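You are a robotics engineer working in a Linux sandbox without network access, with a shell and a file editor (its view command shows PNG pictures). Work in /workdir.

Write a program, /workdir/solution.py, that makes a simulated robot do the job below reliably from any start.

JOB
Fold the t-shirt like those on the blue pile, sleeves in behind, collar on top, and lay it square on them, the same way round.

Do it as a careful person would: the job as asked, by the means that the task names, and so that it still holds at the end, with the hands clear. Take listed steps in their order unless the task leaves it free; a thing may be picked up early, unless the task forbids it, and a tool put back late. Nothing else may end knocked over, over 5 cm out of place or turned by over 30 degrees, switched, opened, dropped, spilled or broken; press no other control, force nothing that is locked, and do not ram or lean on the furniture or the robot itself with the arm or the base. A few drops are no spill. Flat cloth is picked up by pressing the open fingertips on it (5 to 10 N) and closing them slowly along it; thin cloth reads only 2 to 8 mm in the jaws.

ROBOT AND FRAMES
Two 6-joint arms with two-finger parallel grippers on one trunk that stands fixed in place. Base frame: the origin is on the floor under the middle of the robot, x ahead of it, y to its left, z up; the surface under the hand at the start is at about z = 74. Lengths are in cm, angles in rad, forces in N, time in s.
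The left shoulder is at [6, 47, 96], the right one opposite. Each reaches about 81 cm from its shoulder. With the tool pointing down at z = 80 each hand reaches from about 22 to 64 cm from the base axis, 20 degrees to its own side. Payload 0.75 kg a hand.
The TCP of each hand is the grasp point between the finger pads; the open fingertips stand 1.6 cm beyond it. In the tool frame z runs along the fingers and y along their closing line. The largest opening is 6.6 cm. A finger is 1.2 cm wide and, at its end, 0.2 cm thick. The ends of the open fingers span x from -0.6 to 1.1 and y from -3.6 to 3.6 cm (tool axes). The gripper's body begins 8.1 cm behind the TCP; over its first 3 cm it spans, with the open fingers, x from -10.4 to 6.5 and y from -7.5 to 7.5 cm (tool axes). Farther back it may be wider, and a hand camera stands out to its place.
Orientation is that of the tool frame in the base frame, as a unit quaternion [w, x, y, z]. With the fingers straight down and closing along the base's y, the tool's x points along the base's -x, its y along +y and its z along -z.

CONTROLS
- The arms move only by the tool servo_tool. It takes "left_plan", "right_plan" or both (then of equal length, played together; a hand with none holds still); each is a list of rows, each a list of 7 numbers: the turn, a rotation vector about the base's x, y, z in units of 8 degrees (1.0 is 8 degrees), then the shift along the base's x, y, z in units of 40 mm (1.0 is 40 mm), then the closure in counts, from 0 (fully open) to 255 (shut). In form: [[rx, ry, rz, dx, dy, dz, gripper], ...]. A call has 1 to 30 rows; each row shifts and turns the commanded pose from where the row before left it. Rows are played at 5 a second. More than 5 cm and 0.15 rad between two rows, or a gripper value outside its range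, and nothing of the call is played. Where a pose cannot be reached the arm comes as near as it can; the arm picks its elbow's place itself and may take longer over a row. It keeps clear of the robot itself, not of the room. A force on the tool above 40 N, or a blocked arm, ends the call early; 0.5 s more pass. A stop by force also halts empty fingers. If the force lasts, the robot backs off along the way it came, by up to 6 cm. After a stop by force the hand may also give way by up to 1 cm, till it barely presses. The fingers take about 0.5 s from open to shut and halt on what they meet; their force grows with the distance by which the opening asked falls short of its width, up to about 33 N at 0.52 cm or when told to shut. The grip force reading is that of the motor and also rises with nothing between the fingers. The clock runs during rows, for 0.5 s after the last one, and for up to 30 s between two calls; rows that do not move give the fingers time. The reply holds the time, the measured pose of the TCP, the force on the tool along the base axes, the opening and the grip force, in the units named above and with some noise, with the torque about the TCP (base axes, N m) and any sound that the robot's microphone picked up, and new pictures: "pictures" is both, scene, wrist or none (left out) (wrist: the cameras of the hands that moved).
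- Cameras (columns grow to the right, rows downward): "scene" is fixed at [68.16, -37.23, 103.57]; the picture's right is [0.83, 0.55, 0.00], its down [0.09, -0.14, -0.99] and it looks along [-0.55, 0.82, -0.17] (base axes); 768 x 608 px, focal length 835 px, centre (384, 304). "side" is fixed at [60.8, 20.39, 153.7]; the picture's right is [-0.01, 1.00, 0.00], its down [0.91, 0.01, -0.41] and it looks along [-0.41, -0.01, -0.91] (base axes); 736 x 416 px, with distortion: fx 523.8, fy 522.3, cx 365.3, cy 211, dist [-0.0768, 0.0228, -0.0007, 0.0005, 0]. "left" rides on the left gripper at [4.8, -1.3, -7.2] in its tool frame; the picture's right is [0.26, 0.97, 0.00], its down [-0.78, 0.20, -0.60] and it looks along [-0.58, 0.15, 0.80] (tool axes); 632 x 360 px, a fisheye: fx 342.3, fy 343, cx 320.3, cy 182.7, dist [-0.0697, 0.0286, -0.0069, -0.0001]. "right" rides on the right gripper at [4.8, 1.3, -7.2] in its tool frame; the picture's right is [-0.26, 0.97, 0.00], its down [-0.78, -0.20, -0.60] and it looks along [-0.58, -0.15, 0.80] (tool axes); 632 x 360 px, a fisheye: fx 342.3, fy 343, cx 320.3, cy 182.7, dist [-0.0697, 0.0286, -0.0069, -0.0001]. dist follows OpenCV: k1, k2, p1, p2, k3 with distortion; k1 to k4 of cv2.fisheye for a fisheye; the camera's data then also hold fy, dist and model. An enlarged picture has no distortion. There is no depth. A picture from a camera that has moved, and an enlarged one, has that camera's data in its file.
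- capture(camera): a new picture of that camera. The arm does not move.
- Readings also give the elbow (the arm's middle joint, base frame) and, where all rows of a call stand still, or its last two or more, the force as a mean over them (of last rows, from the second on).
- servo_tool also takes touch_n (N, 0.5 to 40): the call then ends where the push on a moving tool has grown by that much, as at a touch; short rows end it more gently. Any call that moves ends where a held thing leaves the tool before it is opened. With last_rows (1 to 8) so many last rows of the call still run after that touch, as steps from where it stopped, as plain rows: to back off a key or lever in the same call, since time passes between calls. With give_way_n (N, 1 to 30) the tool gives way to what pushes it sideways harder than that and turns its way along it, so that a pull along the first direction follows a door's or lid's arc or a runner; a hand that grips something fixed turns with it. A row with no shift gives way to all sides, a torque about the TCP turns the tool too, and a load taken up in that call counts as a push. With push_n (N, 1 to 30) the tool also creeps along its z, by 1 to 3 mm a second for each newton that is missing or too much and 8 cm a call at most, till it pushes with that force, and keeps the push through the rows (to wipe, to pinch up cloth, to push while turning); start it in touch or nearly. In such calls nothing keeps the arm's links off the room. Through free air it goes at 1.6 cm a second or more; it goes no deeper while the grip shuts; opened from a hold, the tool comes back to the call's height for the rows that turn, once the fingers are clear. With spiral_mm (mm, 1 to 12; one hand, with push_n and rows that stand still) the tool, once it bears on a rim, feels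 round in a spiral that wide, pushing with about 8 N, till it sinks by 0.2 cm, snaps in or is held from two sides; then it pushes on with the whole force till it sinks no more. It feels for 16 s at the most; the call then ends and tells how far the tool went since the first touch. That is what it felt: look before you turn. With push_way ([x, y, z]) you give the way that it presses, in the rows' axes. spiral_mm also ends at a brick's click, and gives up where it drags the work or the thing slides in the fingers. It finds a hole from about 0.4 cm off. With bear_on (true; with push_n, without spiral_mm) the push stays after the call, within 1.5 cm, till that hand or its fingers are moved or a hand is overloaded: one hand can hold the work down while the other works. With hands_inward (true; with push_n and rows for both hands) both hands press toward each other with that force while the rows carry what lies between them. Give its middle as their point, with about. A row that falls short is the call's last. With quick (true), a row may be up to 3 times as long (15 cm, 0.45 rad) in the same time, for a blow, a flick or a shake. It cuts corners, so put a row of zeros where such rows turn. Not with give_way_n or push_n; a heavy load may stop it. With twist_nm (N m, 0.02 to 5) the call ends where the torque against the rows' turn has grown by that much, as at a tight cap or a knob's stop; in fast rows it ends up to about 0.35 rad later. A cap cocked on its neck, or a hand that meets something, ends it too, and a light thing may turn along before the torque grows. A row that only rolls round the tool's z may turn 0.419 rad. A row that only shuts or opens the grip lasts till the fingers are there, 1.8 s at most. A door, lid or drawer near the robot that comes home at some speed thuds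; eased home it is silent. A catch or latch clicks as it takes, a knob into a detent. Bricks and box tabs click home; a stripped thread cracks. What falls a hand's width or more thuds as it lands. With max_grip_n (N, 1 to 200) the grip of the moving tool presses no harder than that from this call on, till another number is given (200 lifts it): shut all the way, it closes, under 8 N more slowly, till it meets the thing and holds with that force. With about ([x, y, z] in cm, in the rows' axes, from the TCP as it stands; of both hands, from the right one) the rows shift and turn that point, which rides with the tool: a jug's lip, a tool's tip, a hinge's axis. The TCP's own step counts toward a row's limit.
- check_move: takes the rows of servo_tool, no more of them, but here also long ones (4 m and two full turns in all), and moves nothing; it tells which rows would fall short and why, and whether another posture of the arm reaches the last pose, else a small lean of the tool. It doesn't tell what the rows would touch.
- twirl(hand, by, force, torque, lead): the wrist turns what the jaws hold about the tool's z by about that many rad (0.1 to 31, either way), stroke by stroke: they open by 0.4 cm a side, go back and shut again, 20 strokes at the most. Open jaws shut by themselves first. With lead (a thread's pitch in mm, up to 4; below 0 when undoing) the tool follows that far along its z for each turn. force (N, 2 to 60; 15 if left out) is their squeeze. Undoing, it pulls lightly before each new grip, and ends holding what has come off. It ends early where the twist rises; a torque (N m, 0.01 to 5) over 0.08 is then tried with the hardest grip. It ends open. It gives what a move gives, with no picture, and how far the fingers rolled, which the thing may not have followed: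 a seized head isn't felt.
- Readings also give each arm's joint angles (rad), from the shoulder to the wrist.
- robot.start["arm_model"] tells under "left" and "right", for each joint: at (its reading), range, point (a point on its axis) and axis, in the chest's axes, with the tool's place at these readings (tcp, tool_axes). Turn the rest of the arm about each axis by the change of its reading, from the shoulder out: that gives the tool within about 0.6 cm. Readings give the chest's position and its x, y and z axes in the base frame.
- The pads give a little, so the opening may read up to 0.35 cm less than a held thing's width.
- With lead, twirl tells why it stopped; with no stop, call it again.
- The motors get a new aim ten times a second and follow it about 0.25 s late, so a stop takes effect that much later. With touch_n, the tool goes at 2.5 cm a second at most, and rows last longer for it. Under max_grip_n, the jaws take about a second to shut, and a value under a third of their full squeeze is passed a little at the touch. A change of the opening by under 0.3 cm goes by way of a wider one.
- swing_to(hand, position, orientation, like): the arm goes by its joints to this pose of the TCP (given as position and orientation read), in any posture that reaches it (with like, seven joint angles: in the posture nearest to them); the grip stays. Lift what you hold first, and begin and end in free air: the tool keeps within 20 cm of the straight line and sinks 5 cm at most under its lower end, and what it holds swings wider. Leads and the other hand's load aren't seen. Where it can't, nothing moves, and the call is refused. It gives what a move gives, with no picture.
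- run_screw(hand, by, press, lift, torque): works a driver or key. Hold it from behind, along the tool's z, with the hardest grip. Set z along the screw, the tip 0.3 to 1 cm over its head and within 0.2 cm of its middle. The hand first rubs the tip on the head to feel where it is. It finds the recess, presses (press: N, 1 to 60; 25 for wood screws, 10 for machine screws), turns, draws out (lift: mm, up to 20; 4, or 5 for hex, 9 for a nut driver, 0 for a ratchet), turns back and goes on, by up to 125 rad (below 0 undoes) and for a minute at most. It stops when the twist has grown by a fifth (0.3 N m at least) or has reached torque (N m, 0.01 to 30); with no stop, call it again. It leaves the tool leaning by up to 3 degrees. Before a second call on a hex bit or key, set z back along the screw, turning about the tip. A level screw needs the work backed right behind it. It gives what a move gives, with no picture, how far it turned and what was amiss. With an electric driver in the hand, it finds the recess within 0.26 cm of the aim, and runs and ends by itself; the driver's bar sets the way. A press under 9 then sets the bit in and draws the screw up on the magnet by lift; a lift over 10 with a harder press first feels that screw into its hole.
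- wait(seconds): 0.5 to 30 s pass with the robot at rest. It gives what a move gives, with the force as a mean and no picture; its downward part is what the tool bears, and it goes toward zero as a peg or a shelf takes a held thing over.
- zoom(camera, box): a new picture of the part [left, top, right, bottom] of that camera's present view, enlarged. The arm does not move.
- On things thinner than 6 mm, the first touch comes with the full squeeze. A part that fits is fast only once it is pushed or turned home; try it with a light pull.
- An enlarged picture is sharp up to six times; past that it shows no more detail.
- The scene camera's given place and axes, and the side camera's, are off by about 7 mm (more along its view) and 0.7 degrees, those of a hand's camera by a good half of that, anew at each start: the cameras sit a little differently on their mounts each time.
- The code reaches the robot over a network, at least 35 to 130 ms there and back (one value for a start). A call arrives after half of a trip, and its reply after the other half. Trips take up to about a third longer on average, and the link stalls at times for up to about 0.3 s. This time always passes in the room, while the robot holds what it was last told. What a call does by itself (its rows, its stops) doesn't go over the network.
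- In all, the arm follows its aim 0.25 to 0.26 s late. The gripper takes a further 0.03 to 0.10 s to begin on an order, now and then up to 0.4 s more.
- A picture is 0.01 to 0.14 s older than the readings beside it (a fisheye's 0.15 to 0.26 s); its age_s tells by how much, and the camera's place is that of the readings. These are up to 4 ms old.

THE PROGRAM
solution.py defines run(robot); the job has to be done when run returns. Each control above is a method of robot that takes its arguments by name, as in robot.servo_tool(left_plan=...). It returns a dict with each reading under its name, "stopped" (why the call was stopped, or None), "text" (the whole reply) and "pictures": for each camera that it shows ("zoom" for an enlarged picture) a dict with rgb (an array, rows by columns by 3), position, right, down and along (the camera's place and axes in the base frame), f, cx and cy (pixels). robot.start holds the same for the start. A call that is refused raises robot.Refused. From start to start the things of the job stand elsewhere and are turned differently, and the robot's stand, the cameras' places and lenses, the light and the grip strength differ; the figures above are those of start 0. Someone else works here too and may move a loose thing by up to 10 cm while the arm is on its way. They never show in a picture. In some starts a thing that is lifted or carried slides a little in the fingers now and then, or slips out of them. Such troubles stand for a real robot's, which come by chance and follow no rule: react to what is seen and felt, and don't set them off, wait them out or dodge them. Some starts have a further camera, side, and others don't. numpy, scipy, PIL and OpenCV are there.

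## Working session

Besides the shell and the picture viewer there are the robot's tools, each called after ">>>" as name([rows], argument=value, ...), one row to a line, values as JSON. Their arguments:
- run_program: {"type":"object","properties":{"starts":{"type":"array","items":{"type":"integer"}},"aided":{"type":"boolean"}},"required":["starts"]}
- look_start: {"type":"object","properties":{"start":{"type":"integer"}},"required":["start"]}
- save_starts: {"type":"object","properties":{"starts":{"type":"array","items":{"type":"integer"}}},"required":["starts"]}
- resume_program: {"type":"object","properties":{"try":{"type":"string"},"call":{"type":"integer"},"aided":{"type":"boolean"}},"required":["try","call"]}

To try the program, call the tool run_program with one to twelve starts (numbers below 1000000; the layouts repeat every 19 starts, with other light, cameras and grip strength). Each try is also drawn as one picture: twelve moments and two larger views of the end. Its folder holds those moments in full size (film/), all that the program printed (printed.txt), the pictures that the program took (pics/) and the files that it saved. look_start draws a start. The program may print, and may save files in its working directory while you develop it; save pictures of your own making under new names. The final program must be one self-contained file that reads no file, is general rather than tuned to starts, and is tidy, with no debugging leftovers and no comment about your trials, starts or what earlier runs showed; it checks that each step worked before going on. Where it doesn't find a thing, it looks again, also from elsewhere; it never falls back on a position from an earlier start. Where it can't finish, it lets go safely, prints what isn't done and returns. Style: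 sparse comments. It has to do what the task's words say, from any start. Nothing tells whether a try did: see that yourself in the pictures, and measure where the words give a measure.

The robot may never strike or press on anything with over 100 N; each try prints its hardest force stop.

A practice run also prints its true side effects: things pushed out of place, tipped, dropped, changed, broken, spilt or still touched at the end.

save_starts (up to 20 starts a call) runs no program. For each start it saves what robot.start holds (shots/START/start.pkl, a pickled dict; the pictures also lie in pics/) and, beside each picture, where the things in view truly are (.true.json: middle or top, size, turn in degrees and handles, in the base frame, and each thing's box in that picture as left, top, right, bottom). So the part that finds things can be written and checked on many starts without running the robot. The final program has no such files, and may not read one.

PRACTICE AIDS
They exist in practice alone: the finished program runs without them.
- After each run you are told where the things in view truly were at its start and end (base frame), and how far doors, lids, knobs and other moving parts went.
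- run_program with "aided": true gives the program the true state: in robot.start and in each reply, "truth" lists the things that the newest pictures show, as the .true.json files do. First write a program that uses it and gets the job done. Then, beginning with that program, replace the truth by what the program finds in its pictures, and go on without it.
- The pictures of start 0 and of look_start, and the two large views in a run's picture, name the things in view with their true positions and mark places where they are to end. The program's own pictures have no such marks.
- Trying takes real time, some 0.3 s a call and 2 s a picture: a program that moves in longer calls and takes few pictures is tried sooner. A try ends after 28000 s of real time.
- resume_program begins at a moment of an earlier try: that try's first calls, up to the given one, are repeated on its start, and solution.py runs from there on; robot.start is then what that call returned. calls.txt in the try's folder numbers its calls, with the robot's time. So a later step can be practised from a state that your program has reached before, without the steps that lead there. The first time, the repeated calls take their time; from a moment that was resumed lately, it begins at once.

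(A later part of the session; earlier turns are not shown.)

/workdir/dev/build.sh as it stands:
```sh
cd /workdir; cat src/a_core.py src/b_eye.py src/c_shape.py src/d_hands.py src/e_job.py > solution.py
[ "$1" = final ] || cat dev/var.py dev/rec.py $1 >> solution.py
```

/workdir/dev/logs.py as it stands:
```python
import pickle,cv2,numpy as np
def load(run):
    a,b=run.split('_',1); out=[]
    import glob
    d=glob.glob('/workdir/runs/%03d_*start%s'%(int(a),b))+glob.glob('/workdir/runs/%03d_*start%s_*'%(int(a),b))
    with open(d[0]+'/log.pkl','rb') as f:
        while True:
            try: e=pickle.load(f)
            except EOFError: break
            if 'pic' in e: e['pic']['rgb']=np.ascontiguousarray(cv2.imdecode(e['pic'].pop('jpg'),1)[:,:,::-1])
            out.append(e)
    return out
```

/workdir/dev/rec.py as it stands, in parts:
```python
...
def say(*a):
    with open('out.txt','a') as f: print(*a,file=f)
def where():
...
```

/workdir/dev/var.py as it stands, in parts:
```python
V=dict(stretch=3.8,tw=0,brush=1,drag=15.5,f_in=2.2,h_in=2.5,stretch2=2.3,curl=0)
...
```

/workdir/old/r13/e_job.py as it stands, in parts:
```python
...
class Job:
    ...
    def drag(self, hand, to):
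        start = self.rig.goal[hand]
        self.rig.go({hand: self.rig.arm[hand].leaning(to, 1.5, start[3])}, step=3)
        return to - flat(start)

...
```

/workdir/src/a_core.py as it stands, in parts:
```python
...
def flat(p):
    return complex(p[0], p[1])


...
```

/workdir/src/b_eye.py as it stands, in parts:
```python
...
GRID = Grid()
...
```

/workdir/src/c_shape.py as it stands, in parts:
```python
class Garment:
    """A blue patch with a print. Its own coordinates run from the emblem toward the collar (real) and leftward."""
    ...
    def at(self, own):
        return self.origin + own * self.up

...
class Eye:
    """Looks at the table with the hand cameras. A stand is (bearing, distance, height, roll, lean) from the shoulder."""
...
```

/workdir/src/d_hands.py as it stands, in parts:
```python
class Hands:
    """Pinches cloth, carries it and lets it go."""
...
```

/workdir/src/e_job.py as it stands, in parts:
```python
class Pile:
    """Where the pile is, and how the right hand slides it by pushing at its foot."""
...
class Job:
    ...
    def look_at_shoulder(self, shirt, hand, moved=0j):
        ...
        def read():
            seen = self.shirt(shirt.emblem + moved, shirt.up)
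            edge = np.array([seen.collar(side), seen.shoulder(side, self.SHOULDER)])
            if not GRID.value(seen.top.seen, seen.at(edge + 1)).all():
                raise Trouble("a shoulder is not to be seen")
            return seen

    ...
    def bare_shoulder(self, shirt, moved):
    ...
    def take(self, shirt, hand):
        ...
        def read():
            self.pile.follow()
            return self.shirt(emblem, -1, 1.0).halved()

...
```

```bash
cd /workdir && cat src/d_hands.py src/e_job.py
```

```text
class Hands:
    """Pinches cloth, carries it and lets it go."""

    def __init__(self, rig):
        self.rig = rig

    def beside(self, hand, by=0j, up=0.0, opening=None):
        return self.rig.arm[hand].eased(shifted(self.rig.goal[hand], by, up, opening))

    def nudge(self, hands, by=0j, up=0.0, opening=None, **options):
        self.rig.move({h: self.beside(h, by, up, opening) for h in hands}, **options)

    def above(self, hand, q, height):
        at = flat(q) - min(height / 4, 4) * unit(flat(q) - self.rig.arm[hand].foot) * (q[0] > 33)
        return self.rig.arm[hand].leaning(at, height, q[3], q[6], least=0.7 * abs(flat(q[4:])))

    def approach(self, poses, gap):
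        self.rig.go({h: self.above(h, q, 24) for h, q in poses.items()}, step=7)
        self.rig.go({h: [self.rig.arm[h].eased(shifted(q, up=up)) for up in (gap + 2, gap)] for h, q in poses.items()})

    def settle(self, poses):
        """Moves to the poses, allowing for how far the hands now trail their commands."""
        lag = {h: np.r_[self.rig.read(h)[:3] - self.rig.goal[h][:3], 0, 0, 0, 0] for h in poses}
        self.rig.move({h: q - lag[h] for h, q in poses.items()}, step=2)

    def press(self, poses, force):
        self.approach(poses, 3.5)
        idle = {h: self.rig.force(h)[2] for h in poses}
        self.settle({h: shifted(q, up=-force / 14) for h, q in poses.items()})
        for _ in range(3):
            lack = {h: force - self.rig.force(h)[2] + idle[h] for h in poses}
            deeper = {h: shifted(self.rig.goal[h], up=-min(n / 9, 0.8)) for h, n in lack.items() if n > 0.3 * force + 0.5}
            if not deeper:
                break
            self.rig.move(deeper)

    def on_cloth(self, hand, at, yaw, opening, height=0.2, least=0.0):
        q = self.rig.arm[hand].level(at, height, yaw, opening, least)
        return shifted(q, up=0.9 * np.sin(np.radians(abs(flat(q[4:])))))

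    def shut(self, hands):
        self.nudge(hands, up=-0.1, opening=0, least=5, pause=1)

    def held(self, hand):
        return self.rig.reply[hand + "_opening"]

    def pinch(self, poses, force, thickness, inward):
        """A hand that gets too little tries again, deeper and a step inward. Returns how far each has stepped."""
        self.press(poses, force)
        self.shut(poses)
        stepped = dict.fromkeys(poses, 0j)
        for _ in range(2):
            thin = [h for h in poses if self.held(h) < thickness]
            if thin:
                self.rig.move({h: [shifted(self.rig.goal[h], share * inward[h], up, min(poses[h][6] + 0.6, OPEN))
                                   for share, up in ((0, 2), (1, 3), (1, -0.5))] for h in thin}, least=2)
                self.shut(thin)
                stepped.update({h: stepped[h] + inward[h] for h in thin})
        if min(map(self.held, poses)) < thickness / 2:
            raise Trouble("the fingers did not catch the shirt")
        return stepped

    def drag(self, hand, to):
        start = self.rig.goal[hand]
        self.rig.go({hand: self.rig.arm[hand].leaning(to, 1.5, start[3])}, step=3)
        self.check_hold([hand])
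        return to - flat(start)

    def check_hold(self, hands):
        if min(map(self.held, hands)) < 0.05:
            raise Trouble("the shirt slipped out of a hand")

    def rise(self, hands, by=0j):
        self.rig.move({h: [self.beside(h, by, 4), self.above(h, shifted(self.rig.goal[h], by), 22)] for h in hands})

    def let_go(self):
        """Lowers whatever is held, opens the fingers and lifts them clear."""
        busy = {h: q for h, q in self.rig.goal.items() if q[6] < 1 or q[2] < TABLE + 15}
        high = {h: self.rig.arm[h].leaning(flat(q), 12, q[3]) for h, q in busy.items() if q[2] > TABLE + 15}
        if high:
            self.rig.move(high, step=3)
        if busy:
            self.nudge(busy, up=1, opening=4, least=3)
            self.rise(busy)

    def bar(self, hold, middle, heading, height, tilt):
        """Both hands' commands for a station, which is drawn in a little if an arm falls short of it."""
        for _ in range(8):
            poses = []
            try:
                for hand, side in zip(HANDS, (0.5, -0.5)):
                    arm, at = self.rig.arm[hand], middle + side * hold.span * way(heading)
                    poses.append(arm.leaning(at, height + side * tilt, heading + hold.twist[hand], least=min(height / 2, 18),
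                                             bias=hold.shy * (hand == "right") * way(heading)))
                return poses
            except Trouble:
                middle += unit(arm.foot - at) * np.sign(abs(arm.foot - at) - 30)
        raise Trouble("a place that is needed lies out of reach")

    def carry(self, hold, stations, **options):
        """Both hands go through the stations as if joined by a bar.

        A station is the bar's middle, its heading from right to left, its height and by how much the left end is higher.
        """
        path = []
        for station in np.array(stations, complex):
            count = int(np.linalg.norm(np.abs(station - hold.station) * [1, 0.3, 1, 1]) / 12) + 2
            path += [self.bar(hold, s[0], *s[1:].real) for s in np.linspace(hold.station, station, count)[1:]]
            hold.station = station
        self.rig.go(dict(zip(HANDS, zip(*path))), **options)
        self.check_hold(HANDS)


class Hold:
    """How the hands stand to each other while they hold the shirt taut. The right one leans back from the left by shy."""

    def __init__(self, rig, span, shy=0.0):
        left, right = (flat(rig.read(h)) for h in HANDS)
        heading = 90 + angle((left - right) / 1j)
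        self.span, self.shy = span, shy
        self.station = np.array([(left + right) / 2, heading, 0.5, 0])
        self.twist = {h: rig.goal[h][3] - heading for h in HANDS}


class Pile:
    """Where the pile is, and how the right hand slides it by pushing at its foot."""

    HEIGHT = 3.9

    def __init__(self, eye, hands, within):
        self.eye, self.hands = eye, hands
        seen = eye.garment(0.7, 2.5, within).squared()
        self.length, self.width = seen.length + 1, seen.width + 1
        self.middle, self.up, self.top = seen.at(0.5), seen.up, self.HEIGHT
        self.note(eye.garment(self.top, self.top, within))

    def at(self, own):
        return self.middle + own * self.up

    def own(self, at):
        return (at - self.middle) / self.up

    def ground(self, margin):
        own = self.own(GRID.cells)
        return (np.abs(own.real) < self.length / 2 + margin) & (np.abs(own.imag) < self.width / 2 + margin)

    def top_shirt(self):
        return self.eye.garment(self.top, self.top, self.ground(10), (self.print, self.at(self.emblem), self.up / self.turn))

    def note(self, seen):
        """The pile is followed by the print of its top shirt."""
        self.print, self.emblem, self.turn = seen.print, self.own(seen.emblem), self.up / seen.up

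    def follow(self):
        seen = self.top_shirt()
        self.up = seen.up * self.turn
        self.middle = seen.emblem - self.emblem * self.up

    def grow(self, shirt):
        """Takes the shirt as the top one, and tells whether it lies square."""
        self.top, self.print = self.top + 2, shirt.print
        seen = self.eye.find(self.top_shirt)
        off = abs(seen.emblem - self.at(self.emblem))
        self.note(seen)
        return off < 4.5 and abs(angle(self.turn)) < 12 and GRID.value(self.ground(3), seen.cells).mean() > 0.98

    def strokes(self, middle, up, to_middle, to_up):
        """For arrays of moves: where to push, which way, the poses passed, and how awkward that is."""
        shift, turn = to_middle - middle + 1e-6, np.angle(to_up / up) + 1e-6
        push = unit(shift) * np.exp(-0.5j * turn) / up
        inward = 1j ** np.rint(angle(push) / 90)
        sideways, slant = np.abs(inward.imag) > 0.5, push / inward
        depth = np.where(sideways, self.width, self.length - 4 * (inward.real < 0)) / 2
        lever = self.length * self.width / 6.4 * 2 * np.sin(turn / 2) / abs(shift)
        offset = -(lever + depth * slant.imag) / slant.real
        room = np.where(sideways, self.length / 2 - 7 + 1.5 * np.sign(offset * inward.imag), self.width / 2 - 5.5)
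        touch = inward * (1j * np.clip(offset, -room, room) - depth)
        swing = np.exp(1j * np.linspace(0, 1, 7)[:, None] * turn)
        middles, ups = middle + shift * (swing - 1) / (swing[-1] - 1), up * swing
        nearest = (middles.real - (abs(ups.real) * self.length + abs(ups.imag) * self.width) / 2)
        faults = (abs(angle(slant)) / 4 - 4, abs(offset) - room, 27 - (middles + ups * (touch - 2 * inward)).real.min(0),
                  np.minimum(21, nearest[[0, -1]].min(0)) - nearest.min(0))
        return touch, inward, middles, ups, 10 + abs(shift) + 10 * abs(turn) + 8 * np.maximum(faults, 0).sum(0)

    def stroke(self, middle, up):
        """The one push that leads there, or the first of the best two."""
        rng = np.random.default_rng(0)
        stops = np.r_[middle, (middle + self.middle) / 2 + rng.normal(0, 7, (8000, 2)) @ [1, 1j]]
        turns = np.r_[up, self.up * way(rng.normal(angle(up / self.up) / 2, 20, 8000))]
        touch, inward, middles, ups, cost = self.strokes(self.middle, self.up, stops, turns)
        cost[1:] += self.strokes(stops, turns, middle, up)[-1][1:] + 8 * np.maximum(43 - stops[1:].real, 0)
        touch, inward, middles, ups = (a[..., cost.argmin()] for a in (touch, inward, middles, ups))
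        rig = self.hands.rig

        def at(n, back):
            return rig.arm["right"].leaning(middles[n] + ups[n] * (touch - back * inward), -0.2,
                                            angle(ups[n]) + 90 * abs(inward.imag), OPEN, -ups[n] * inward, least=-15)

        self.hands.approach({"right": at(0, 3.5)}, 3)
        rig.go({"right": [at(0, 3.5)] + [at(n, 0.6) for n in range(7)] + [at(6, 3.5)]}, step=2)
        self.hands.rise(["right"])
        self.middle, self.up = middles[-1], ups[-1]

    def slide(self, middle, up, slack):
        for pushes in itertools.count():
            if abs(self.middle - middle) < slack and abs(angle(up / self.up)) < 3 * slack:
                return
            if pushes == 6:
                raise Trouble("the pile does not slide as it is pushed")
            self.stroke(middle, up)
            with contextlib.suppress(Trouble):
                self.eye.find(self.follow, "right", self.at(patch(-18 - 12j, 6 + 12j)), self.top)


class Job:
    """The shirt is hung from its shoulders and draped on the table, which folds it across. It is then hung from
    the line of one side fold and draped on the pile, which puts both sides and the sleeves behind. For that, the
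    pile is slid to where both hands reach it, and back afterwards.
    """

    LAY = 31 + 5j
    DOCK, DOCK_UP = 48 - 24.5j, way(-62)
    SIDE = {"left": -1j, "right": 1j}
    SHOULDER, SHOULDER_IN, SHOULDER_BITE, SIDE_BITE = 11.8, 2.2, 3.5, 6.0

    def __init__(self, robot):
        self.rig = Rig(robot)
        self.eye, self.hands = Eye(self.rig), Hands(self.rig)
        self.flat = self.pile = self.home = None

    def find_things(self):
        self.flat = self.eye.garment(0.5, 0.5)
        own = self.flat.own(GRID.cells)
        self.pile = Pile(self.eye, self.hands, np.any([dot(own, d) > self.flat.extent(d) for d in 1j ** np.arange(4)], 0))

    def shirt(self, emblem, up, high=0.5):
        return self.eye.garment(0.5, high, ~self.pile.ground(1), (self.flat.print, emblem, up))

    def look_at_shoulder(self, shirt, hand, moved=0j):
        side = self.SIDE[hand]

        def read():
            seen = self.shirt(shirt.emblem + moved, shirt.up)
            edge = np.array([seen.collar(side), seen.shoulder(side, self.SHOULDER)])
            if not GRID.value(seen.top.seen, seen.at(edge + 1)).all():
                raise Trouble("a shoulder is not to be seen")
            return seen

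        return self.eye.find(read, hand, shirt.at(patch(-10 - 9 * side, 27 + 22 * side)) + moved)

    def open_sleeve(self, shirt, tip, height):
        """The left hand turns the near sleeve off the chest, about the line on which it is folded."""
        arm = self.rig.arm["left"]
        q = arm.level(shirt.at(tip), height, angle(1j * shirt.up), 4.5)
        self.hands.approach({"left": q}, 4)
        self.hands.settle({"left": q})
        self.hands.shut(["left"])
        if self.hands.held("left") > 0.08:
            hinge = shirt.rim(tip.real + 2, -1j)
            spread = hinge + np.conj(tip - hinge) * unit(shirt.rim(tip.real + 13, -1j) - hinge) ** 2
            arc = [(shirt.at(tip + share * (spread - tip)), z) for share, z in ((0.1, 9), (0.35, 17), (0.65, 18), (1.06, 14))]
            end = shirt.at(spread + 2)
            arc.append((complex(max(end.real, 22.5), end.imag), 9))
            self.rig.go({"left": [arm.leaning(at, z, q[3]) for at, z in arc]}, step=3)
        self.hands.nudge(["left"], up=1, opening=3, least=2)
        self.hands.rise(["left"])

    def bare_shoulder(self, shirt, moved):
        shirt = self.look_at_shoulder(shirt, "left", moved)
        for height in (1.6, 1.1, 0.7):
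            tip = shirt.flap_tip(-1j)
            if tip is None or (shirt.collar(-1j) - shirt.shoulder(-1j, self.SHOULDER + 1)).real < 10:
                break
            self.open_sleeve(shirt, tip, height)
            shirt = self.look_at_shoulder(shirt, "left")
        return shirt

    def take(self, shirt, hand):
        side = self.SIDE[hand]
        edge = shirt.shoulder(side, self.SHOULDER)
        if (shirt.collar(side) - edge).real > 9:
            edge = shirt.shoulder(side, self.SHOULDER - 2)
        if (shirt.collar(side) - edge).real > 9:
            raise Trouble("a shoulder does not lie open")
        q = self.hands.on_cloth(hand, shirt.at(edge - self.SHOULDER_IN), angle(-shirt.up) + 15 * side.imag, self.SHOULDER_BITE)
        self.hands.pinch({hand: q}, 7, 0.18, {hand: -0.4 * shirt.up})
        return flat(self.rig.goal[hand])

    def take_shoulders(self, shirt):
        """The first hand draws the shirt to where the second has room and reach."""
        shift = complex(49.5 - shirt.at(20).real, min(0, -13 - shirt.at(20).imag))
        if shift.real > 2:
            far = self.take(self.look_at_shoulder(shirt, "right"), "right")
            self.take(self.bare_shoulder(shirt, self.hands.drag("right", far + shift)), "left")
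        else:
            near = self.take(self.bare_shoulder(shirt, 0), "left")
            moved = self.hands.drag("left", complex(min(near.real, 26.5), min(near.imag, -13)))
            self.take(self.look_at_shoulder(shirt, "right", moved), "right")

    def fold_across(self):
        grip = self.flat.shoulder(1j, self.SHOULDER - 3) + 3 * (1j - 0.45) - self.SHOULDER_IN
        below = self.pile.length / 2 + self.pile.emblem.real
        top, drop = grip.real + below, grip.real + self.flat.extent(-1)
        hold = Hold(self.rig, 2 * grip.imag - self.SHOULDER_BITE)
        middle, heading, *_ = hold.station
        self.hands.carry(hold, [(middle - 2 + 4j, heading, 18, 0)])
        hold.span += V["stretch"]
        hold.twist = {"left": -90 - V["tw"], "right": -90 + V["tw"]}
        end = self.LAY + 0.5j * hold.span
        hem = end + 2 * top - drop
        # The hem is brushed over the table, sideways and then forward, so that its corners spread.
        brush = [(37 + 6j, 110, drop + 5, -2), (34 + 10j, 100, drop - 2, -2), (hem - 6.5, 90, drop - 2, -2)]
        self.hands.carry(hold, [(42 + 4j, 135, 46, 0)] + brush * V["brush"] + [(hem - 6.5, 90, drop + 6, -2)], pause=6)
        self.hands.carry(hold, [(hem - 6, 90, drop, -1), (hem + V["drag"], 90, drop - 6.5, -1), (end + top + 1.5, 90, top + 0.5, -1)], step=3)
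        self.hands.carry(hold, [(end + top - 2, 90, top - 1, 0), (end + 4, 90, 5, 0), (end, 90, 0.8, 0)], step=3.5)
        self.hands.nudge(HANDS, -0.5, 1, opening=self.SHOULDER_BITE, least=3)
        self.hands.rise(HANDS)
        return end + grip.real

    def look_at_half(self, emblem):
        def read():
            self.pile.follow()
            return self.shirt(emblem, -1, 1.0).halved()

        shirt = self.eye.find(read)
        if abs(shirt.below + self.flat.extent(1) - self.pile.length) > 5:
            raise Trouble("the fold across did not come out right")
        return shirt

    def take_side(self, shirt):
        """Pinches all layers on the line of a side fold: by the fold across, and just inside the hidden hem."""
        line = 0.5j * self.pile.width
        fold = shirt.rim(line, -1)
        places = {"left": fold + V["f_in"] + 0.2j,
                  "right": line - 0.4j + min(self.flat.extent(-1) + 2 * fold.real - V["h_in"], shirt.rim(line, 1).real - 4)}
        along = angle(-shirt.up)
        poses = {"left": self.hands.on_cloth("left", shirt.at(places["left"]), along - 180, self.SIDE_BITE, 0.4),
                 "right": self.hands.on_cloth("right", shirt.at(places["right"]), along, self.SIDE_BITE, 0.4, 20)}
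        stepped = self.hands.pinch(poses, 13, 0.45, {"left": 0.8 * shirt.up, "right": -2 * shirt.up})
        return [(places[h] + stepped[h] / shirt.up).real for h in HANDS]

    def fold_sides(self, shirt):
        pile = self.pile
        left, right = self.take_side(shirt)
        ahead = (left + right + shirt.below - self.flat.extent(1)) / 2
        half = pile.width / 2
        landing = half - self.SIDE_BITE / 2 + 1.3

        def over(*places):
            return [(pile.at(ahead + own), angle(-pile.up), pile.top + height, 0) for own, height in places]

        hold = Hold(self.rig, right - left + V["stretch2"], 18)
        middle, heading, *_ = hold.station
        self.hands.carry(hold, [(middle + 2j, heading, 12, 0)])
        hold.twist["left"] += V["curl"]
        self.hands.carry(hold, [(middle + 3j, heading, 30, 0), (44 + 4j, 50, 48, 0), (46, 80, 50, 0)]
                         + over((1j * (half + 6), 2 * half + 10)), pause=3)
        self.hands.carry(hold, over((-0.8, 2 * half + 5), (-0.8 - 1j * (half + 11), 2 * half - 2.5)), step=3.5)
        hold.twist["left"] -= V["curl"]
        self.hands.carry(hold, over((-1j * (half - 1), 2 * half - 1), (1j * (landing - 3), 5), (1j * landing, 1.5)), step=3.5)
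        self.hands.nudge(HANDS, 1j * pile.up, opening=2.5, least=3)
        self.hands.rise(HANDS, 4j * pile.up)

    def fold(self):
        self.eye.learn()
        try:
            self.find_things()
        except Trouble:
            self.eye.find(self.find_things)
        try:
            self.take_shoulders(self.flat)
        except Trouble:
            self.hands.let_go()
            self.take_shoulders(self.eye.find(lambda: self.shirt(self.flat.emblem, self.flat.up)))
        shirt = self.look_at_half(self.fold_across())
        self.home = self.pile.middle, self.pile.up
        self.pile.slide(self.DOCK, self.DOCK_UP, 2.5)
        self.fold_sides(self.look_at_half(shirt.emblem))
        if not self.pile.grow(self.flat):
            raise Trouble("it does not lie square")

    def put_pile_back(self):
        if self.home:
            self.pile.slide(*self.home, 2)


def run(robot):
    job = Job(robot)
    for step, aim in ((job.fold, "folding the shirt onto the pile"), (job.put_pile_back, "putting the pile back")):
        try:
            step()
        except (Trouble, robot.Refused) as trouble:
            print(f"Not done: {aim}; {trouble}.")
            with contextlib.suppress(Trouble, robot.Refused):
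                job.hands.let_go()
```

```bash
cd /workdir && cat dev/var.py dev/rec.py dev/dry.py dev/fake.py dev/t9.py
```

```text
V=dict(stretch=3.8,tw=0,brush=1,drag=15.5,f_in=2.2,h_in=2.5,stretch2=2.3,curl=0)
VARIANTS={
0:dict(),
3:dict(curl=-15),
5:dict(curl=-15,brush=0),
10:dict(stretch2=3),
12:dict(curl=-25),
17:dict(curl=-15,stretch2=3),
18:dict(brush=0),
1:dict(curl=-15,drag=14),
13:dict(drag=14),
7:dict(curl=-15,f_in=1.6),
2:dict(curl=-25,drag=14),
14:dict(f_in=1.6,brush=0),
}


import pickle, time, sys, traceback
NECKS=np.array([42.9-10.5j,51.8-16.8j,48.6-15.9j,54.6-17.9j,40.9-12.8j,43.3-18.3j,49.1-20j,41-17.5j,50.3-17.4j,42.7-13.8j,43.9-19.3j,42.2-16.3j,41.3-16j,46.6-16.3j,45-15.7j,50.6-16.9j,48.5-16.4j,41.5-15j,48.5-14j])
np.set_printoptions(precision=1,suppress=True,linewidth=200)
def say(*a):
    with open('out.txt','a') as f: print(*a,file=f)
def where():
    n=[f.name for f in traceback.extract_stack()]; n=n[n.index('fold')+1:] if 'fold' in n else n[n.index('put_pile_back'):] if 'put_pile_back' in n else n[-8:]
    return '.'.join(k for k in n if k not in('move','go','servo_tool','capture','where','nudge','keep','visit','<listcomp>','garment2','squared2','halved2','shoot','fold_sides2','take2','read'))
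class Rec:
    def __init__(s,r):
        s.r=r; s.start=s.last=r.start; s.Refused=r.Refused; s.n=0; s.t0=time.time(); s.seen={}; s.truth(r.start); s.k=0
    def truth(s,o):
        for t in o.get('truth') or []:
            if 'shirt' not in t['name']: continue
            key='T' if 'work' in t['name'] else 'P%d'%(t['centre'][2]>76); v={k:x for k,x in t.items() if k not in('name','box','size','foot_top_z')}
            if s.seen.get(key)!=v and s.seen.get(key+'n')!=s.last['clock']: say('   ',key,' '.join(f'{k}={x}' for k,x in v.items()).replace(', ',','))
            s.seen[key]=v; s.seen[key+'n']=s.last['clock']
    def keep(s,o,tag):
        s.truth(o)
        for c,p in (o.get('pictures') or {}).items():
            p=dict(p); p['jpg']=cv2.imencode('.jpg',p.pop('rgb')[:,:,::-1],[1,95])[1]
            with open('log.pkl','ab') as f: pickle.dump(dict(tag=tag,n=s.n,cam=c,pic=p,truth=o.get('truth'),goal={h:q.copy() for h,q in s.rig.goal.items()},errors={h:a.errors for h,a in s.rig.arm.items()},read={k:v for k,v in s.last.items() if k not in('pictures','text')}),f)
    def capture(s,camera):
        o=s.r.capture(camera=camera); s.n+=1; s.keep(o,where()); return o
    def servo_tool(s,**kw):
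        o=s.last=s.r.servo_tool(**kw); s.n+=1; return o
    def __getattr__(s,k): return getattr(s.r,k)
_move=Rig.move
def move(self,paths,**kw):
    s=self.robot; s.rig=self; ok=_move(self,paths,**kw); o=self.reply; tag=where(); quiet=('find' in tag or 'learn' in tag or 'glance' in tag)
    for h in paths:
        q=self.read(h); g=self.goal[h]
        if not quiet or not ok: say(f"{s.n} {tag} t={o['clock']:.0f}/{time.time()-s.t0:.0f} {h[0]} p={q[:3]-[0,0,74]} yaw={q[3]:.0f} ln={np.hypot(*q[4:6]):.0f} err={q[:3]-g[:3]} F={np.round(self.force(h))} op={q[6]}")
    if not ok: say('   STOP',o['stopped'],[l for l in o['text'].split('\n') if 'reach' in l or 'short' in l])
    if not quiet and V.get('pics',1):
        cams=[h for h in paths if self.read(h)[2]<82 and 'approach' not in tag]
        if 'carry' in tag or tag.endswith('take_shoulders'): cams+=['scene','side']
        for c in cams:
            try: s.capture(c)
            except s.Refused: pass
    return ok
Rig.move=move
_g=Eye.garment; _sq=Garment.squared
def garment2(self,*a,**k):
    s=self.rig.robot
    if getattr(s,'views',None) is not self.views:
        s.views=self.views; s.k+=1; m=Map(self.views,5.9 if a[1]>5 else a[1] if len(self.views)<4 else 1.0)
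        cv2.imwrite('map%d.jpg'%s.k,np.clip(m.rgb[::-1,::-1,::-1]*1.3,0,255).astype(np.uint8),[1,93]); say('MAP',s.k,where())
        if s.k==1: say('errors',*[a.errors[:6] for a in self.rig.arm.values()])
    g=_g(self,*a,**k); say('   seen',where(),np.round(g.emblem,1),'ang %.1f'%angle(g.up),'score %.2f'%getattr(g,'score',0)); return g
def squared2(self,*a):
    _sq(self,*a); say('   box',where(),np.round(self.origin,1),'ang %.1f  %.1f x %.1f'%(angle(self.up),self.length,self.width),'emblem',np.round(self.own(self.emblem),1)); return self
_hv=Garment.halved
def halved2(self):
    a=angle(-self.up); _hv(self); say('   HALF below %.1f skew %.1f'%(self.below,self.skew),'print %.1f axis %.1f'%(a,angle(-self.up)),'collar',np.round([self.collar(1j),self.collar(-1j)],1),'emblem',np.round(self.own(self.emblem),1),'hems',np.round([self.own(flat(p)) for p in REC[0].seen.get('T',{}).get('own_corners',[])[:2]],1)); return self
Garment.halved=halved2
_ft=Garment.flap_tip
def flap2(self,side):
    t=_ft(self,side); say('   tip',t and np.round(t,1),'extent %.1f %.1f'%(self.extent(1),self.extent(-1))); return t
Garment.flap_tip=flap2
_sh=Job.take
def take2(self,shirt,hand):
    s=self.SIDE[hand]; say('   SHOULDER',hand,np.round([shirt.collar(s)]+[shirt.shoulder(s,u) for u in(9.5,11.8,13.5)],1)); return _sh(self,shirt,hand)
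Job.take=take2
REC=[]
Eye.garment=garment2; Garment.squared=squared2
_ti=Trouble.__init__
def _t(self,*a):
    _ti(self,*a); w=where()
    if 'level' not in w or w.endswith('level._t'): say('   TROUBLE',w,a)
Trouble.__init__=_t
_run=run
def run(robot):
    t=[t for t in robot.start.get('truth') or [] if 'work' in t['name']]
    k=int(np.argmin(abs(NECKS-flat(t[0]['neck'])))) if t else -1
    V.update(VARIANTS.get(k,{})); say('layout',k,VARIANTS.get(k),'wall',time.time()%10000)
    REC[:]=[Rec(robot)]; _run(REC[0])


# dry run: every move is flown too high, and the folded shapes are made up
V['pics']=0
_m2=Rig.move
def lifted(self,paths,**kw):
    if 'stroke' in where() and V.get('realpush'): return _m2(self,paths,**kw)
    P={h:np.array(np.atleast_2d(p)) for h,p in paths.items()}
    for p in P.values(): p[:,2]=np.maximum(p[:,2],79.5)
    return _m2(self,P,**kw)
Rig.move=lifted
Hands.plies=lambda s,h:8
def _press(self,poses,force): self.approach(poses,3.5)
Hands.press=_press
def fake(neck,up,L):
    g=Garment.__new__(Garment); g.origin=g.emblem=neck-22.2*up; g.up=up; c=(GRID.cells-neck)/up; g.cells=GRID.cells[(c.real<np.minimum(1.8,1.8-(abs(c.imag)-7)*.45))&(c.real>-L)&(abs(c.imag)<23.5)]; g.flap_tip=lambda side:1.4-7j; return g
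_g3=Eye.garment
def garment3(self,*a,**k):
    w=where()
    if self.rig.robot.last['clock']<25:
        g=_g3(self,*a,**k); self.first=g; self.n=0; return g
    try: _g3(self,*a,**k)
    except Trouble: pass
    if 'take_sh' in w:
        self.n+=1; n=self.first.at(22.2); return fake(complex(max(n.real,48.5) if self.n==1 else 46.5,min(n.imag,-15)),self.first.up,65)
    return fake(25.5+22j,-1+0j,34)
Eye.garment=garment3
Pile.follow=lambda s:0
import pickle,json,numpy as np,sys,os,time
sys.path.insert(0,'/workdir/dev')
from logs import load
from scipy.spatial.transform import Rotation as Rot
class Fake:
    class Refused(Exception): pass
    def __init__(s,run):
        k=int(run.split('_')[1])%19; s.L=load(run)
        s.start=pickle.load(open(f'/workdir/shots/{k}/start.pkl','rb'))
        s.start['truth']=json.load(open(f'/workdir/shots/{k}/pics/000_side.true.json'))['things']
        s.o=dict(s.start); del s.o['pictures']
    def servo_tool(s,**kw):
        o=dict(s.o)
        for h in('left','right'):
            for r in kw.get(h+'_plan',[]):
                k=3 if kw.get('quick') else 1
                assert np.linalg.norm(r[:3])*8<8.59*k and np.linalg.norm(r[3:6])*4<=5*k and 0<=r[6]<=255
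                o[h+'_position']=list(np.array(o[h+'_position'])+np.array(r[3:6])*4)
                q=o[h+'_orientation']; q=(Rot.from_rotvec(np.array(r[:3])*8,degrees=True)*Rot.from_quat(list(q[1:])+[q[0]])).as_quat(); o[h+'_orientation']=[q[3],*q[:3]]
                o[h+'_opening']=max(.33,6.6*(1-r[6]/255)); n=len(kw[h+'_plan'])
            o[h+'_contact_force']=[0,0,max(0,75.8-o[h+'_position'][2])*12]
        o['clock']+=n*.2+.6; s.o=o; return o
    def capture(s,camera):
        if camera not in('left','right'): raise s.Refused()
        es=[e for e in s.L if e['cam']==camera and np.linalg.norm(np.subtract(e['read'][camera+'_position'],s.o[camera+'_position']))<3.5]
        if not es: es=[e for e in s.L if e['cam']==camera][:1]
        e=([e for e in es if 'used' not in e] or es[-1:])[0]; e['used']=1
        return dict(s.o,pictures={camera:e['pic']})
if __name__=='__main__':
    sys.path.insert(0,'/workdir'); os.makedirs('/tmp/f',exist_ok=True); os.chdir('/tmp/f'); os.system('rm -f /tmp/f/*')
    import solution
    for k in sys.argv[1:]:
        t=time.time(); f=Fake(k); solution.run(f); print(k,f.o['clock'],time.time()-t)
import sys,pickle; sys.path.insert(0,'/workdir')
import numpy as np, solution as S
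from solution import *
S.say=lambda *a:0
class R: start=pickle.load(open('shots/1/start.pkl','rb'))
rig=Rig(R); H=Hands(rig)
def show(hold,st):
    out=[]
    for a,b in zip(st,st[1:]):
        for s in np.linspace(np.array(a,complex),np.array(b,complex),3)[:]:
            try:
                l,r=H.bar(hold,s[0],*s[1:].real); d=abs((flat(l)+flat(r))/2-s[0])
                out.append('%d/%d%s'%(np.hypot(*l[4:6]),np.hypot(*r[4:6]),'!%d'%d if d>.5 else ''))
            except Trouble: out.append('XX')
        out.append('|')
    return ' '.join(out)
hold=Hold(rig,38.5); hold.twist={'left':-102,'right':-78}
end=31+5j+19.25j; top,under=28.7,30.2; hem=end+top-under
for tw in(12,30,-15):
  hold.twist={'left':-90-tw,'right':-90+tw}
  for k in('dir','dr7','dr3','dr14'):
    v=NAMED[k]; print(tw,k,show(hold,[(42+10j,90,48,0),(hem-v['back'],90,top+under+5,0)]+[(hem+x,90,top+under+z,0) for x,z in v['path1']]+[(end+top+1.5,90,top+.5,0)]))
print('turn',show(hold,[(45-8j,180,18,0),(42+10j,130,48,0),(hem-8,90,64,0)]))
hold=Hold(rig,25,18); hold.twist={'left':-180,'right':0}
for dock,up in((48-24.5j,-62),(47-23j,-70)):
  for k in 'abcdo':
    v=NAMED[k]; print(dock,k,show(hold,[(44+4j,50,48,0),(46,80,50,0)]+[(dock+1j*l*way(up),180+up,h+3.9,0) for l,h in v['path2']+v['path3']+[(12.6,1.5)]]))
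```

```bash
cd /workdir && cat > dev/dry.py <<'EOF'


# dry run: the folded shapes are made up
V['pics']=0
Hands.held=lambda s,h:0.8
def fake(first,neck,up,L):
    g=Garment.__new__(Garment); g.origin=g.emblem=neck-22.2*up; g.up=up; c=(GRID.cells-neck)/up; g.cells=GRID.cells[(c.real<np.minimum(1.8,1.8-(abs(c.imag)-7)*.45))&(c.real>-L)&(abs(c.imag)<23.5)]; g.flap_tip=lambda side:1.4-7j
    class T: seen=np.ones(GRID.cells.shape,bool)
    g.top=T; g.print=first.print; return g
_g3=Eye.garment
def garment3(self,*a,**k):
    w=where()
    if 'find_things' in w:
        g=_g3(self,*a,**k)
        if not hasattr(self,'first'): self.first=g; self.n=0
        return g
    if 'take_sh' in w:
        self.n+=1; n=self.first.at(22.2); return fake(self.first,complex(max(n.real,48.5) if self.n==1 else 46.5,min(n.imag,-15)),self.first.up,65)
    return fake(self.first,25.5+22j,-1+0j,35)
Eye.garment=garment3
Pile.follow=lambda s:0
Pile.grow=lambda s,x:True
_bar=Hands.bar
def bar2(self,hold,middle,heading,height,tilt):
    l,r=_bar(self,hold,middle,heading,height,tilt); d=abs((flat(l)+flat(r))/2-middle)
    say('      bar',np.round(middle,1),'%.0f h=%.1f'%(heading,height),'lean %d/%d'%(np.hypot(*l[4:6]),np.hypot(*r[4:6])),'yaw %d/%d'%(l[3],r[3]),'!!%d'%d if d>1.5 else ''); return l,r
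Hands.bar=bar2
EOF
sh dev/build.sh dev/dry.py; ls runs | tail -3; ls runs/013 2>/dev/null | head -20; python dev/fake.py 13_42 && cut -c1-190 /tmp/f/out.txt
```

```text
013_start52
013_start53
013_start54
Not done: folding the shirt onto the pile; a place that is needed lies out of reach.
13_42 60.99999999999999 7.270545721054077
layout 4 None wall 3699.1886055469513
    T centre=[41.7,17.2,74.7] corners=[[62.9,-8.1,74.6],[64.2,29.4,76.9],[21.6,44.1,74.3],[26.2,-10.7,75.3]] top_z=77.8 own_corners=[[41.6,27.9,76.7],[23.0,43.9,74.2],[36.1,7.6,77.1],[55.6,-
MAP 1 find_things.garment3
errors [-1.3 -0.2 -0.2  1.9  0.2  3.9] [-0.2  0.2  0.2 -0.2  0.  -0.4]
   seen find_things.garment3 (41.1+9.3j) ang -90.9 score 0.00
   seen find_things.__init__.garment3 (40.6-41.9j) ang -0.9 score 0.00
   box find_things.__init__ (45.8-42j) ang -0.9  35.8 x 27.3 emblem (-5.2-0j)
   seen find_things.__init__.garment3 (40.5-41.6j) ang -1.1 score 0.00
   SHOULDER right [23.9 +6.2j 20.2+15.7j 19.1+18.j  18.3+19.7j]
31 take_shoulders.take.pinch.press.approach t=25/7 r p=[ 63.6 -12.1  24.4] yaw=44 ln=34 err=[ 0.  0. -0.] F=[0 0 0] op=3.4999999999999996
32 take_shoulders.take.pinch.press.approach t=26/7 r p=[ 66.9 -10.    4.7] yaw=44 ln=43 err=[ 0.  0. -0.] F=[0 0 0] op=3.4999999999999996
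33 take_shoulders.take.pinch.press.settle t=27/7 r p=[ 66.8 -10.    0.7] yaw=44 ln=43 err=[ 0.  0. -0.] F=[0 0 0] op=3.4999999999999996
34 take_shoulders.take.pinch.press t=28/7 r p=[ 66.8 -10.   -0.1] yaw=44 ln=43 err=[ 0.  0. -0.] F=[0. 0. 8.] op=3.4999999999999996
35 take_shoulders.take.pinch.shut t=30/7 r p=[ 66.8 -10.   -0.2] yaw=44 ln=43 err=[ 0.  0. -0.] F=[0. 0. 9.] op=0.33
   TROUBLE take_shoulders.drag.leaning._t ('a place that is needed lies out of reach',)
36 let_go t=31/7 r p=[ 66.8 -10.    0.8] yaw=44 ln=43 err=[ 0.  0. -0.] F=[0 0 0] op=4.0
37 let_go.rise t=33/7 r p=[ 63.6 -12.1  22.4] yaw=44 ln=34 err=[ 0.  0. -0.] F=[0 0 0] op=4.0
   SHOULDER right [23.9 +6.2j 20.2+15.7j 19.1+18.j  18.3+19.7j]
54 take_shoulders.take.pinch.press.approach t=53/7 r p=[ 61.6 -12.2  24.4] yaw=58 ln=32 err=[0. 0. 0.] F=[0 0 0] op=3.4999999999999996
55 take_shoulders.take.pinch.press.approach t=54/7 r p=[ 64.9 -10.    4.6] yaw=58 ln=39 err=[ 0.  0. -0.] F=[0 0 0] op=3.4999999999999996
56 take_shoulders.take.pinch.press.settle t=55/7 r p=[ 64.9 -10.    0.6] yaw=58 ln=39 err=[ 0.  0. -0.] F=[0 0 0] op=3.4999999999999996
57 take_shoulders.take.pinch.press t=56/7 r p=[ 64.9 -10.   -0.1] yaw=58 ln=39 err=[ 0.  0. -0.] F=[0. 0. 8.] op=3.4999999999999996
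58 take_shoulders.take.pinch.shut t=58/7 r p=[ 64.9 -10.   -0.2] yaw=58 ln=39 err=[ 0.  0. -0.] F=[ 0.  0. 10.] op=0.33
   TROUBLE take_shoulders.drag.leaning._t ('a place that is needed lies out of reach',)
59 <module>.run.run.let_go t=59/7 r p=[ 64.9 -10.    0.8] yaw=58 ln=39 err=[ 0.  0. -0.] F=[0 0 0] op=4.0
60 <module>.run.run.let_go.rise t=61/7 r p=[ 61.6 -12.2  22.4] yaw=58 ln=29 err=[0. 0. 0.] F=[0 0 0] op=4.0
```

```bash
cd /workdir && python - <<'EOF'
p='src/e_job.py'; s=open(p).read()
old='''        shift = complex(49.5 - shirt.at(20).real, min(0, -13 - shirt.at(20).imag))
        if shift.real > 2:
            far = self.take(self.look_at_shoulder(shirt, "right"), "right")
            self.take(self.bare_shoulder(shirt, self.hands.drag("right", far + shift)), "left")
'''
new='''        if shirt.at(20).real < 47.5:
            shirt = self.look_at_shoulder(shirt, "right")
            shift = complex(49.5 - shirt.at(20).real, min(0, -13 - shirt.at(20).imag))
            moved = self.hands.drag("right", self.take(shirt, "right") + shift)
            self.take(self.bare_shoulder(shirt, moved), "left")
'''
assert old in s; open(p,'w').write(s.replace(old,new))
EOF
sh dev/build.sh dev/dry.py; python dev/fake.py 13_42 && cut -c1-170 /tmp/f/out.txt | grep -v "^    T" | sed -n '12,200p'
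```

```text
13_42 168.79999999999998 9.041166543960571
34 take_shoulders.take.pinch.press t=28/5 r p=[ 66.8 -10.   -0.1] yaw=44 ln=43 err=[ 0.  0. -0.] F=[0. 0. 8.] op=3.4999999999999996
35 take_shoulders.take.pinch.shut t=30/5 r p=[ 66.8 -10.   -0.2] yaw=44 ln=43 err=[ 0.  0. -0.] F=[0. 0. 9.] op=0.33
36 take_shoulders.drag t=31/5 r p=[ 68.  -10.2   1.9] yaw=44 ln=40 err=[ 0.  0. -0.] F=[0 0 0] op=0.33
   SHOULDER left [23.8 -6.5j 20. -16.j  19.1-18.3j 18.1-20.j ]
43 take_shoulders.take.pinch.press.approach t=37/6 l p=[28.5 -9.4 24.6] yaw=85 ln=18 err=[ 0. -0.  0.] F=[0 0 0] op=3.4999999999999996
44 take_shoulders.take.pinch.press.approach t=39/6 l p=[28.4 -9.5  4.4] yaw=80 ln=8 err=[ 0. -0.  0.] F=[0 0 0] op=3.4999999999999996
45 take_shoulders.take.pinch.press.settle t=40/6 l p=[28.4 -9.4  0.4] yaw=80 ln=8 err=[ 0. -0.  0.] F=[0 0 0] op=3.4999999999999996
46 take_shoulders.take.pinch.press t=41/6 l p=[28.4 -9.4 -0.4] yaw=80 ln=8 err=[ 0. -0.  0.] F=[0. 0. 8.] op=3.4999999999999996
47 take_shoulders.take.pinch.shut t=43/6 l p=[28.4 -9.4 -0.5] yaw=80 ln=8 err=[ 0. -0.  0.] F=[0. 0. 9.] op=0.33
      bar (47.2-7.8j) 179 h=9.2 lean 5/32 yaw 85/43 
      bar (46.2-5.8j) 179 h=18.0 lean 9/39 yaw 85/43 
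48 fold_across.carry t=45/6 l p=[28.5 -5.5 18.5] yaw=86 ln=10 err=[ 0. -0.  0.] F=[0 0 0] op=0.33
48 fold_across.carry t=45/6 r p=[64.1 -6.2 18.4] yaw=43 ln=40 err=[ 0.  0. -0.] F=[0 0 0] op=0.33
      bar (44.8-2.6j) 164 h=27.3 lean 13/44 yaw 79/73 
      bar (43.4+0.7j) 150 h=36.7 lean 18/48 yaw 65/59 
      bar (42+4j) 135 h=46.0 lean 18/54 yaw 49/44 
      bar (39.5+5j) 122 h=54.9 lean 24/60 yaw 36/32 
      bar (37+6j) 110 h=63.7 lean 48/72 yaw 24/19 
      bar (34+10j) 100 h=56.7 lean 24/54 yaw 14/9 
      bar (28.7+17.3j) 95 h=56.7 lean 24/57 yaw 9/4 
      bar (23.4+24.6j) 90 h=56.7 lean 27/63 yaw 4/0 
      bar (23.4+24.6j) 90 h=64.7 lean 42/81 yaw 3/0 
50 fold_across.carry t=53/6 l p=[23.2 44.3 64.1] yaw=4 ln=41 err=[ 0. -0. -0.] F=[0 0 0] op=0.33
50 fold_across.carry t=53/6 r p=[23.4  4.8 66.1] yaw=-0 ln=81 err=[ 0.  0. -0.] F=[0 0 0] op=0.33
      bar (23.9+24.6j) 90 h=58.7 lean 30/66 yaw 3/0 
      bar (34.6+24.6j) 90 h=55.5 lean 21/66 yaw 4/0 
      bar (45.4+24.6j) 90 h=52.2 lean 24/72 yaw 4/0 
      bar (50.7+24.6j) 90 h=44.6 lean 18/66 yaw 4/0 
      bar (56+24.6j) 90 h=36.9 lean 18/63 yaw 5/0 
      bar (61.3+24.6j) 90 h=29.3 lean 14/66 yaw 5/0 
51 fold_across.carry t=58/6 l p=[61.3 44.4 29.3] yaw=5 ln=14 err=[-0. -0. -0.] F=[0 0 0] op=0.33
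51 fold_across.carry t=58/6 r p=[61.4  4.9 30.2] yaw=-0 ln=66 err=[ 0.  0. -0.] F=[0 0 0] op=0.33
      bar (57.8+24.6j) 90 h=27.8 lean 14/56 yaw 5/0 
      bar (50.2+24.6j) 90 h=20.2 lean 10/34 yaw 6/0 
      bar (42.6+24.6j) 90 h=12.6 lean 6/16 yaw 6/0 
      bar (35+24.6j) 90 h=5.0 lean 2/3 yaw 7/0 
      bar (31+24.6j) 90 h=0.8 lean 0/1 yaw 7/0 
52 fold_across.carry t=62/6 l p=[31.2 44.3  1.2] yaw=7 ln=1 err=[-0. -0. -0.] F=[0 0 0] op=0.33
52 fold_across.carry t=62/6 r p=[31.1  5.1  1.1] yaw=-0 ln=0 err=[-0.  0. -0.] F=[0 0 0] op=0.33
53 fold_across t=63/6 l p=[30.7 44.3  2.2] yaw=7 ln=1 err=[-0. -0. -0.] F=[0 0 0] op=3.4999999999999996
53 fold_across t=63/6 r p=[30.6  5.1  2.1] yaw=-0 ln=0 err=[-0.  0. -0.] F=[0 0 0] op=3.4999999999999996
54 fold_across.rise t=65/6 l p=[30.8 44.4 22.5] yaw=13 ln=2 err=[-0. -0. -0.] F=[0 0 0] op=3.4999999999999996
54 fold_across.rise t=65/6 r p=[30.7  5.2 22.3] yaw=-0 ln=7 err=[-0.  0. -0.] F=[0 0 0] op=3.4999999999999996
   HALF below 12.7 skew 0.0 print -0.0 axis -0.0 collar [23.9+6.5j 23.9-6.5j] emblem (-0+0j) hems [ 6.1 -5.9j 24.7-21.9j]
67 slide.stroke.approach t=76/6 r p=[ 32.2 -58.2  24.2] yaw=89 ln=12 err=[0. 0. 0.] F=[0 0 0] op=6.6
68 slide.stroke.approach t=78/6 r p=[ 35.7 -59.7   3. ] yaw=89 ln=14 err=[ 0.  0. -0.] F=[0 0 0] op=6.6
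69 slide.stroke t=83/6 r p=[ 29.6 -30.8  -0. ] yaw=31 ln=7 err=[ 0. -0. -0.] F=[0. 0. 3.] op=6.6
70 slide.stroke.rise t=85/6 r p=[ 29.8 -30.7  22.2] yaw=31 ln=5 err=[ 0. -0. -0.] F=[0 0 0] op=6.6
75 slide.stroke.approach t=91/7 r p=[ 52.2 -50.3  24.3] yaw=-59 ln=10 err=[-0.  0. -0.] F=[0 0 0] op=6.6
76 slide.stroke.approach t=92/7 r p=[ 56.1 -50.5   3. ] yaw=-59 ln=15 err=[-0.  0.  0.] F=[0 0 0] op=6.6
77 slide.stroke t=95/7 r p=[ 53.  -44.6   0. ] yaw=-62 ln=15 err=[-0.  0.  0.] F=[0. 0. 3.] op=6.6
78 slide.stroke.rise t=97/7 r p=[ 49.2 -44.9  22.3] yaw=-62 ln=10 err=[-0.  0. -0.] F=[0 0 0] op=6.6
   HALF below 12.7 skew 0.0 print -0.0 axis -0.0 collar [23.9+6.5j 23.9-6.5j] emblem (-0+0j) hems [ 6.1 -5.9j 24.7-21.9j]
95 fold_sides.take_side.pinch.press.approach t=115/7 l p=[55.3 10.2 24.6] yaw=-168 ln=20 err=[ 0. -0.  0.] F=[0 0 0] op=6.0
95 fold_sides.take_side.pinch.press.approach t=115/7 r p=[31.5  4.9 24.3] yaw=-0 ln=14 err=[ 0.  0. -0.] F=[0 0 0] op=6.0
96 fold_sides.take_side.pinch.press.approach t=117/7 l p=[58.4  7.7  4.8] yaw=-174 ln=24 err=[ 0. -0.  0.] F=[0 0 0] op=6.0
96 fold_sides.take_side.pinch.press.approach t=117/7 r p=[33.1  8.4  4.5] yaw=-0 ln=20 err=[ 0.  0. -0.] F=[0 0 0] op=6.0
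97 fold_sides.take_side.pinch.press.settle t=118/7 l p=[58.3  7.7  0.4] yaw=-174 ln=24 err=[ 0. -0.  0.] F=[0 0 0] op=6.0
97 fold_sides.take_side.pinch.press.settle t=118/7 r p=[33.1  8.4  0.1] yaw=-0 ln=20 err=[ 0.  0. -0.] F=[0. 0. 3.] op=6.0
98 fold_sides.take_side.pinch.press t=119/7 l p=[58.3  7.7 -0.4] yaw=-174 ln=24 err=[ 0. -0.  0.] F=[0. 0. 9.] op=6.0
98 fold_sides.take_side.pinch.press t=119/7 r p=[33.1  8.4 -0.7] yaw=-0 ln=20 err=[ 0.  0. -0.] F=[ 0.  0. 12.] op=6.0
99 fold_sides.take_side.pinch.shut t=120/7 l p=[58.3  7.7 -0.5] yaw=-174 ln=24 err=[ 0. -0.  0.] F=[ 0.  0. 10.] op=0.33
99 fold_sides.take_side.pinch.shut t=120/7 r p=[33.1  8.4 -0.8] yaw=-0 ln=20 err=[ 0.  0. -0.] F=[ 0.  0. 13.] op=0.33
      bar (45.7+10j) -2 h=12.0 lean 21/21 yaw -167/0 
100 fold_sides.carry t=122/7 l p=[59.6  9.7 12.6] yaw=-168 ln=22 err=[ 0. -0.  0.] F=[0 0 0] op=0.33
100 fold_sides.carry t=122/7 r p=[32.1 10.5 12.3] yaw=-1 ln=21 err=[ 0.  0. -0.] F=[0 0 0] op=0.33
      bar (45.7+10.5j) -2 h=21.0 lean 25/29 yaw -167/0 
      bar (45.7+11j) -2 h=30.0 lean 36/38 yaw -167/0 
      bar (45.2+8.7j) 16 h=36.0 lean 39/33 yaw -150/16 
      bar (44.6+6.3j) 33 h=42.0 lean 42/35 yaw -133/33 
      bar (44+4j) 50 h=48.0 lean 48/36 yaw -116/51 
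      bar (46+0j) 80 h=50.0 lean 45/40 yaw -87/81 
      bar (52.1-4j) 93 h=47.4 lean 48/45 yaw -74/93 
      bar (58.1-8j) 105 h=44.8 lean 57/51 yaw -60/106 
      bar (64.2-12.1j) 118 h=42.2 lean 66/63 yaw -47/118 
101 fold_sides.carry t=128/7 l p=[57.8  0.2 42.8] yaw=-48 ln=65 err=[ 0.  0. -0.] F=[0 0 0] op=0.33
101 fold_sides.carry t=128/7 r p=[ 70.7 -24.3  42.7] yaw=119 ln=65 err=[0. 0. 0.] F=[0 0 0] op=0.33
      bar (55.1-16.4j) 118 h=39.7 lean 54/38 yaw -48/119 
      bar (46-20.8j) 118 h=37.2 lean 45/23 yaw -48/119 
      bar (38.6-24.8j) 118 h=34.7 lean 41/22 yaw -48/119 
      bar (31.2-28.7j) 118 h=32.2 lean 40/20 yaw -48/119 
      bar (23.8-32.6j) 118 h=29.7 lean 44/18 yaw -48/119 
102 fold_sides.carry t=132/7 l p=[ 17.5 -20.4  30.3] yaw=-48 ln=44 err=[ 0.  0. -0.] F=[0 0 0] op=0.33
102 fold_sides.carry t=132/7 r p=[ 30.5 -44.8  29.9] yaw=119 ln=19 err=[0. 0. 0.] F=[0 0 0] op=0.33
      bar (29.3-30.2j) 118 h=30.5 lean 42/19 yaw -48/119 
      bar (34.8-27.7j) 118 h=31.2 lean 39/20 yaw -48/119 
      bar (41.5-24.2j) 118 h=23.8 lean 30/19 yaw -48/118 
      bar (48.1-20.6j) 118 h=16.3 lean 23/18 yaw -48/118 
      bar (54.8-17.1j) 118 h=8.9 lean 22/17 yaw -48/118 
      bar (57.4-15.7j) 118 h=5.4 lean 23/19 yaw -47/118 
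103 fold_sides.carry t=136/7 l p=[51.1 -3.5  6. ] yaw=-48 ln=23 err=[ 0.  0. -0.] F=[0 0 0] op=0.33
103 fold_sides.carry t=136/7 r p=[ 64.1 -27.8   5.7] yaw=119 ln=19 err=[0. 0. 0.] F=[0 0 0] op=0.33
104 fold_sides t=137/7 l p=[52. -3.  6.] yaw=-48 ln=23 err=[ 0.  0. -0.] F=[0 0 0] op=2.5
104 fold_sides t=137/7 r p=[ 65.  -27.4   5.7] yaw=119 ln=20 err=[0. 0. 0.] F=[0 0 0] op=2.5
105 fold_sides.rise t=139/7 l p=[52.8  1.7 22.6] yaw=-42 ln=25 err=[ 0.  0. -0.] F=[0 0 0] op=2.5
105 fold_sides.rise t=139/7 r p=[ 64.9 -26.8  22.4] yaw=119 ln=22 err=[0. 0. 0.] F=[0 0 0] op=2.5
106 put_pile_back.slide.stroke.approach t=142/7 r p=[30.9 -8.7 24.3] yaw=-62 ln=10 err=[-0.  0. -0.] F=[0 0 0] op=6.6
107 put_pile_back.slide.stroke.approach t=143/7 r p=[30.8 -8.7  3. ] yaw=-62 ln=14 err=[-0.  0. -0.] F=[0 0 0] op=6.6
108 put_pile_back.slide.stroke t=146/7 r p=[ 28.1 -21.   -0. ] yaw=-40 ln=14 err=[-0.  0. -0.] F=[0. 0. 3.] op=6.6
109 put_pile_back.slide.stroke.rise t=148/7 r p=[ 28.2 -20.9  22.2] yaw=-40 ln=10 err=[-0.  0. -0.] F=[0 0 0] op=6.6
114 put_pile_back.slide.stroke.approach t=154/8 r p=[ 51.4 -12.   24.3] yaw=50 ln=9 err=[ 0.  0. -0.] F=[0 0 0] op=6.6
115 put_pile_back.slide.stroke.approach t=156/8 r p=[54.4 -9.6  3.1] yaw=50 ln=7 err=[ 0.  0. -0.] F=[0 0 0] op=6.6
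116 put_pile_back.slide.stroke t=160/8 r p=[ 37.6 -24.1  -0. ] yaw=89 ln=15 err=[0. 0. 0.] F=[0. 0. 3.] op=6.6
117 put_pile_back.slide.stroke.rise t=162/8 r p=[ 34.5 -26.4  22.3] yaw=89 ln=11 err=[0. 0. 0.] F=[0 0 0] op=6.6
```

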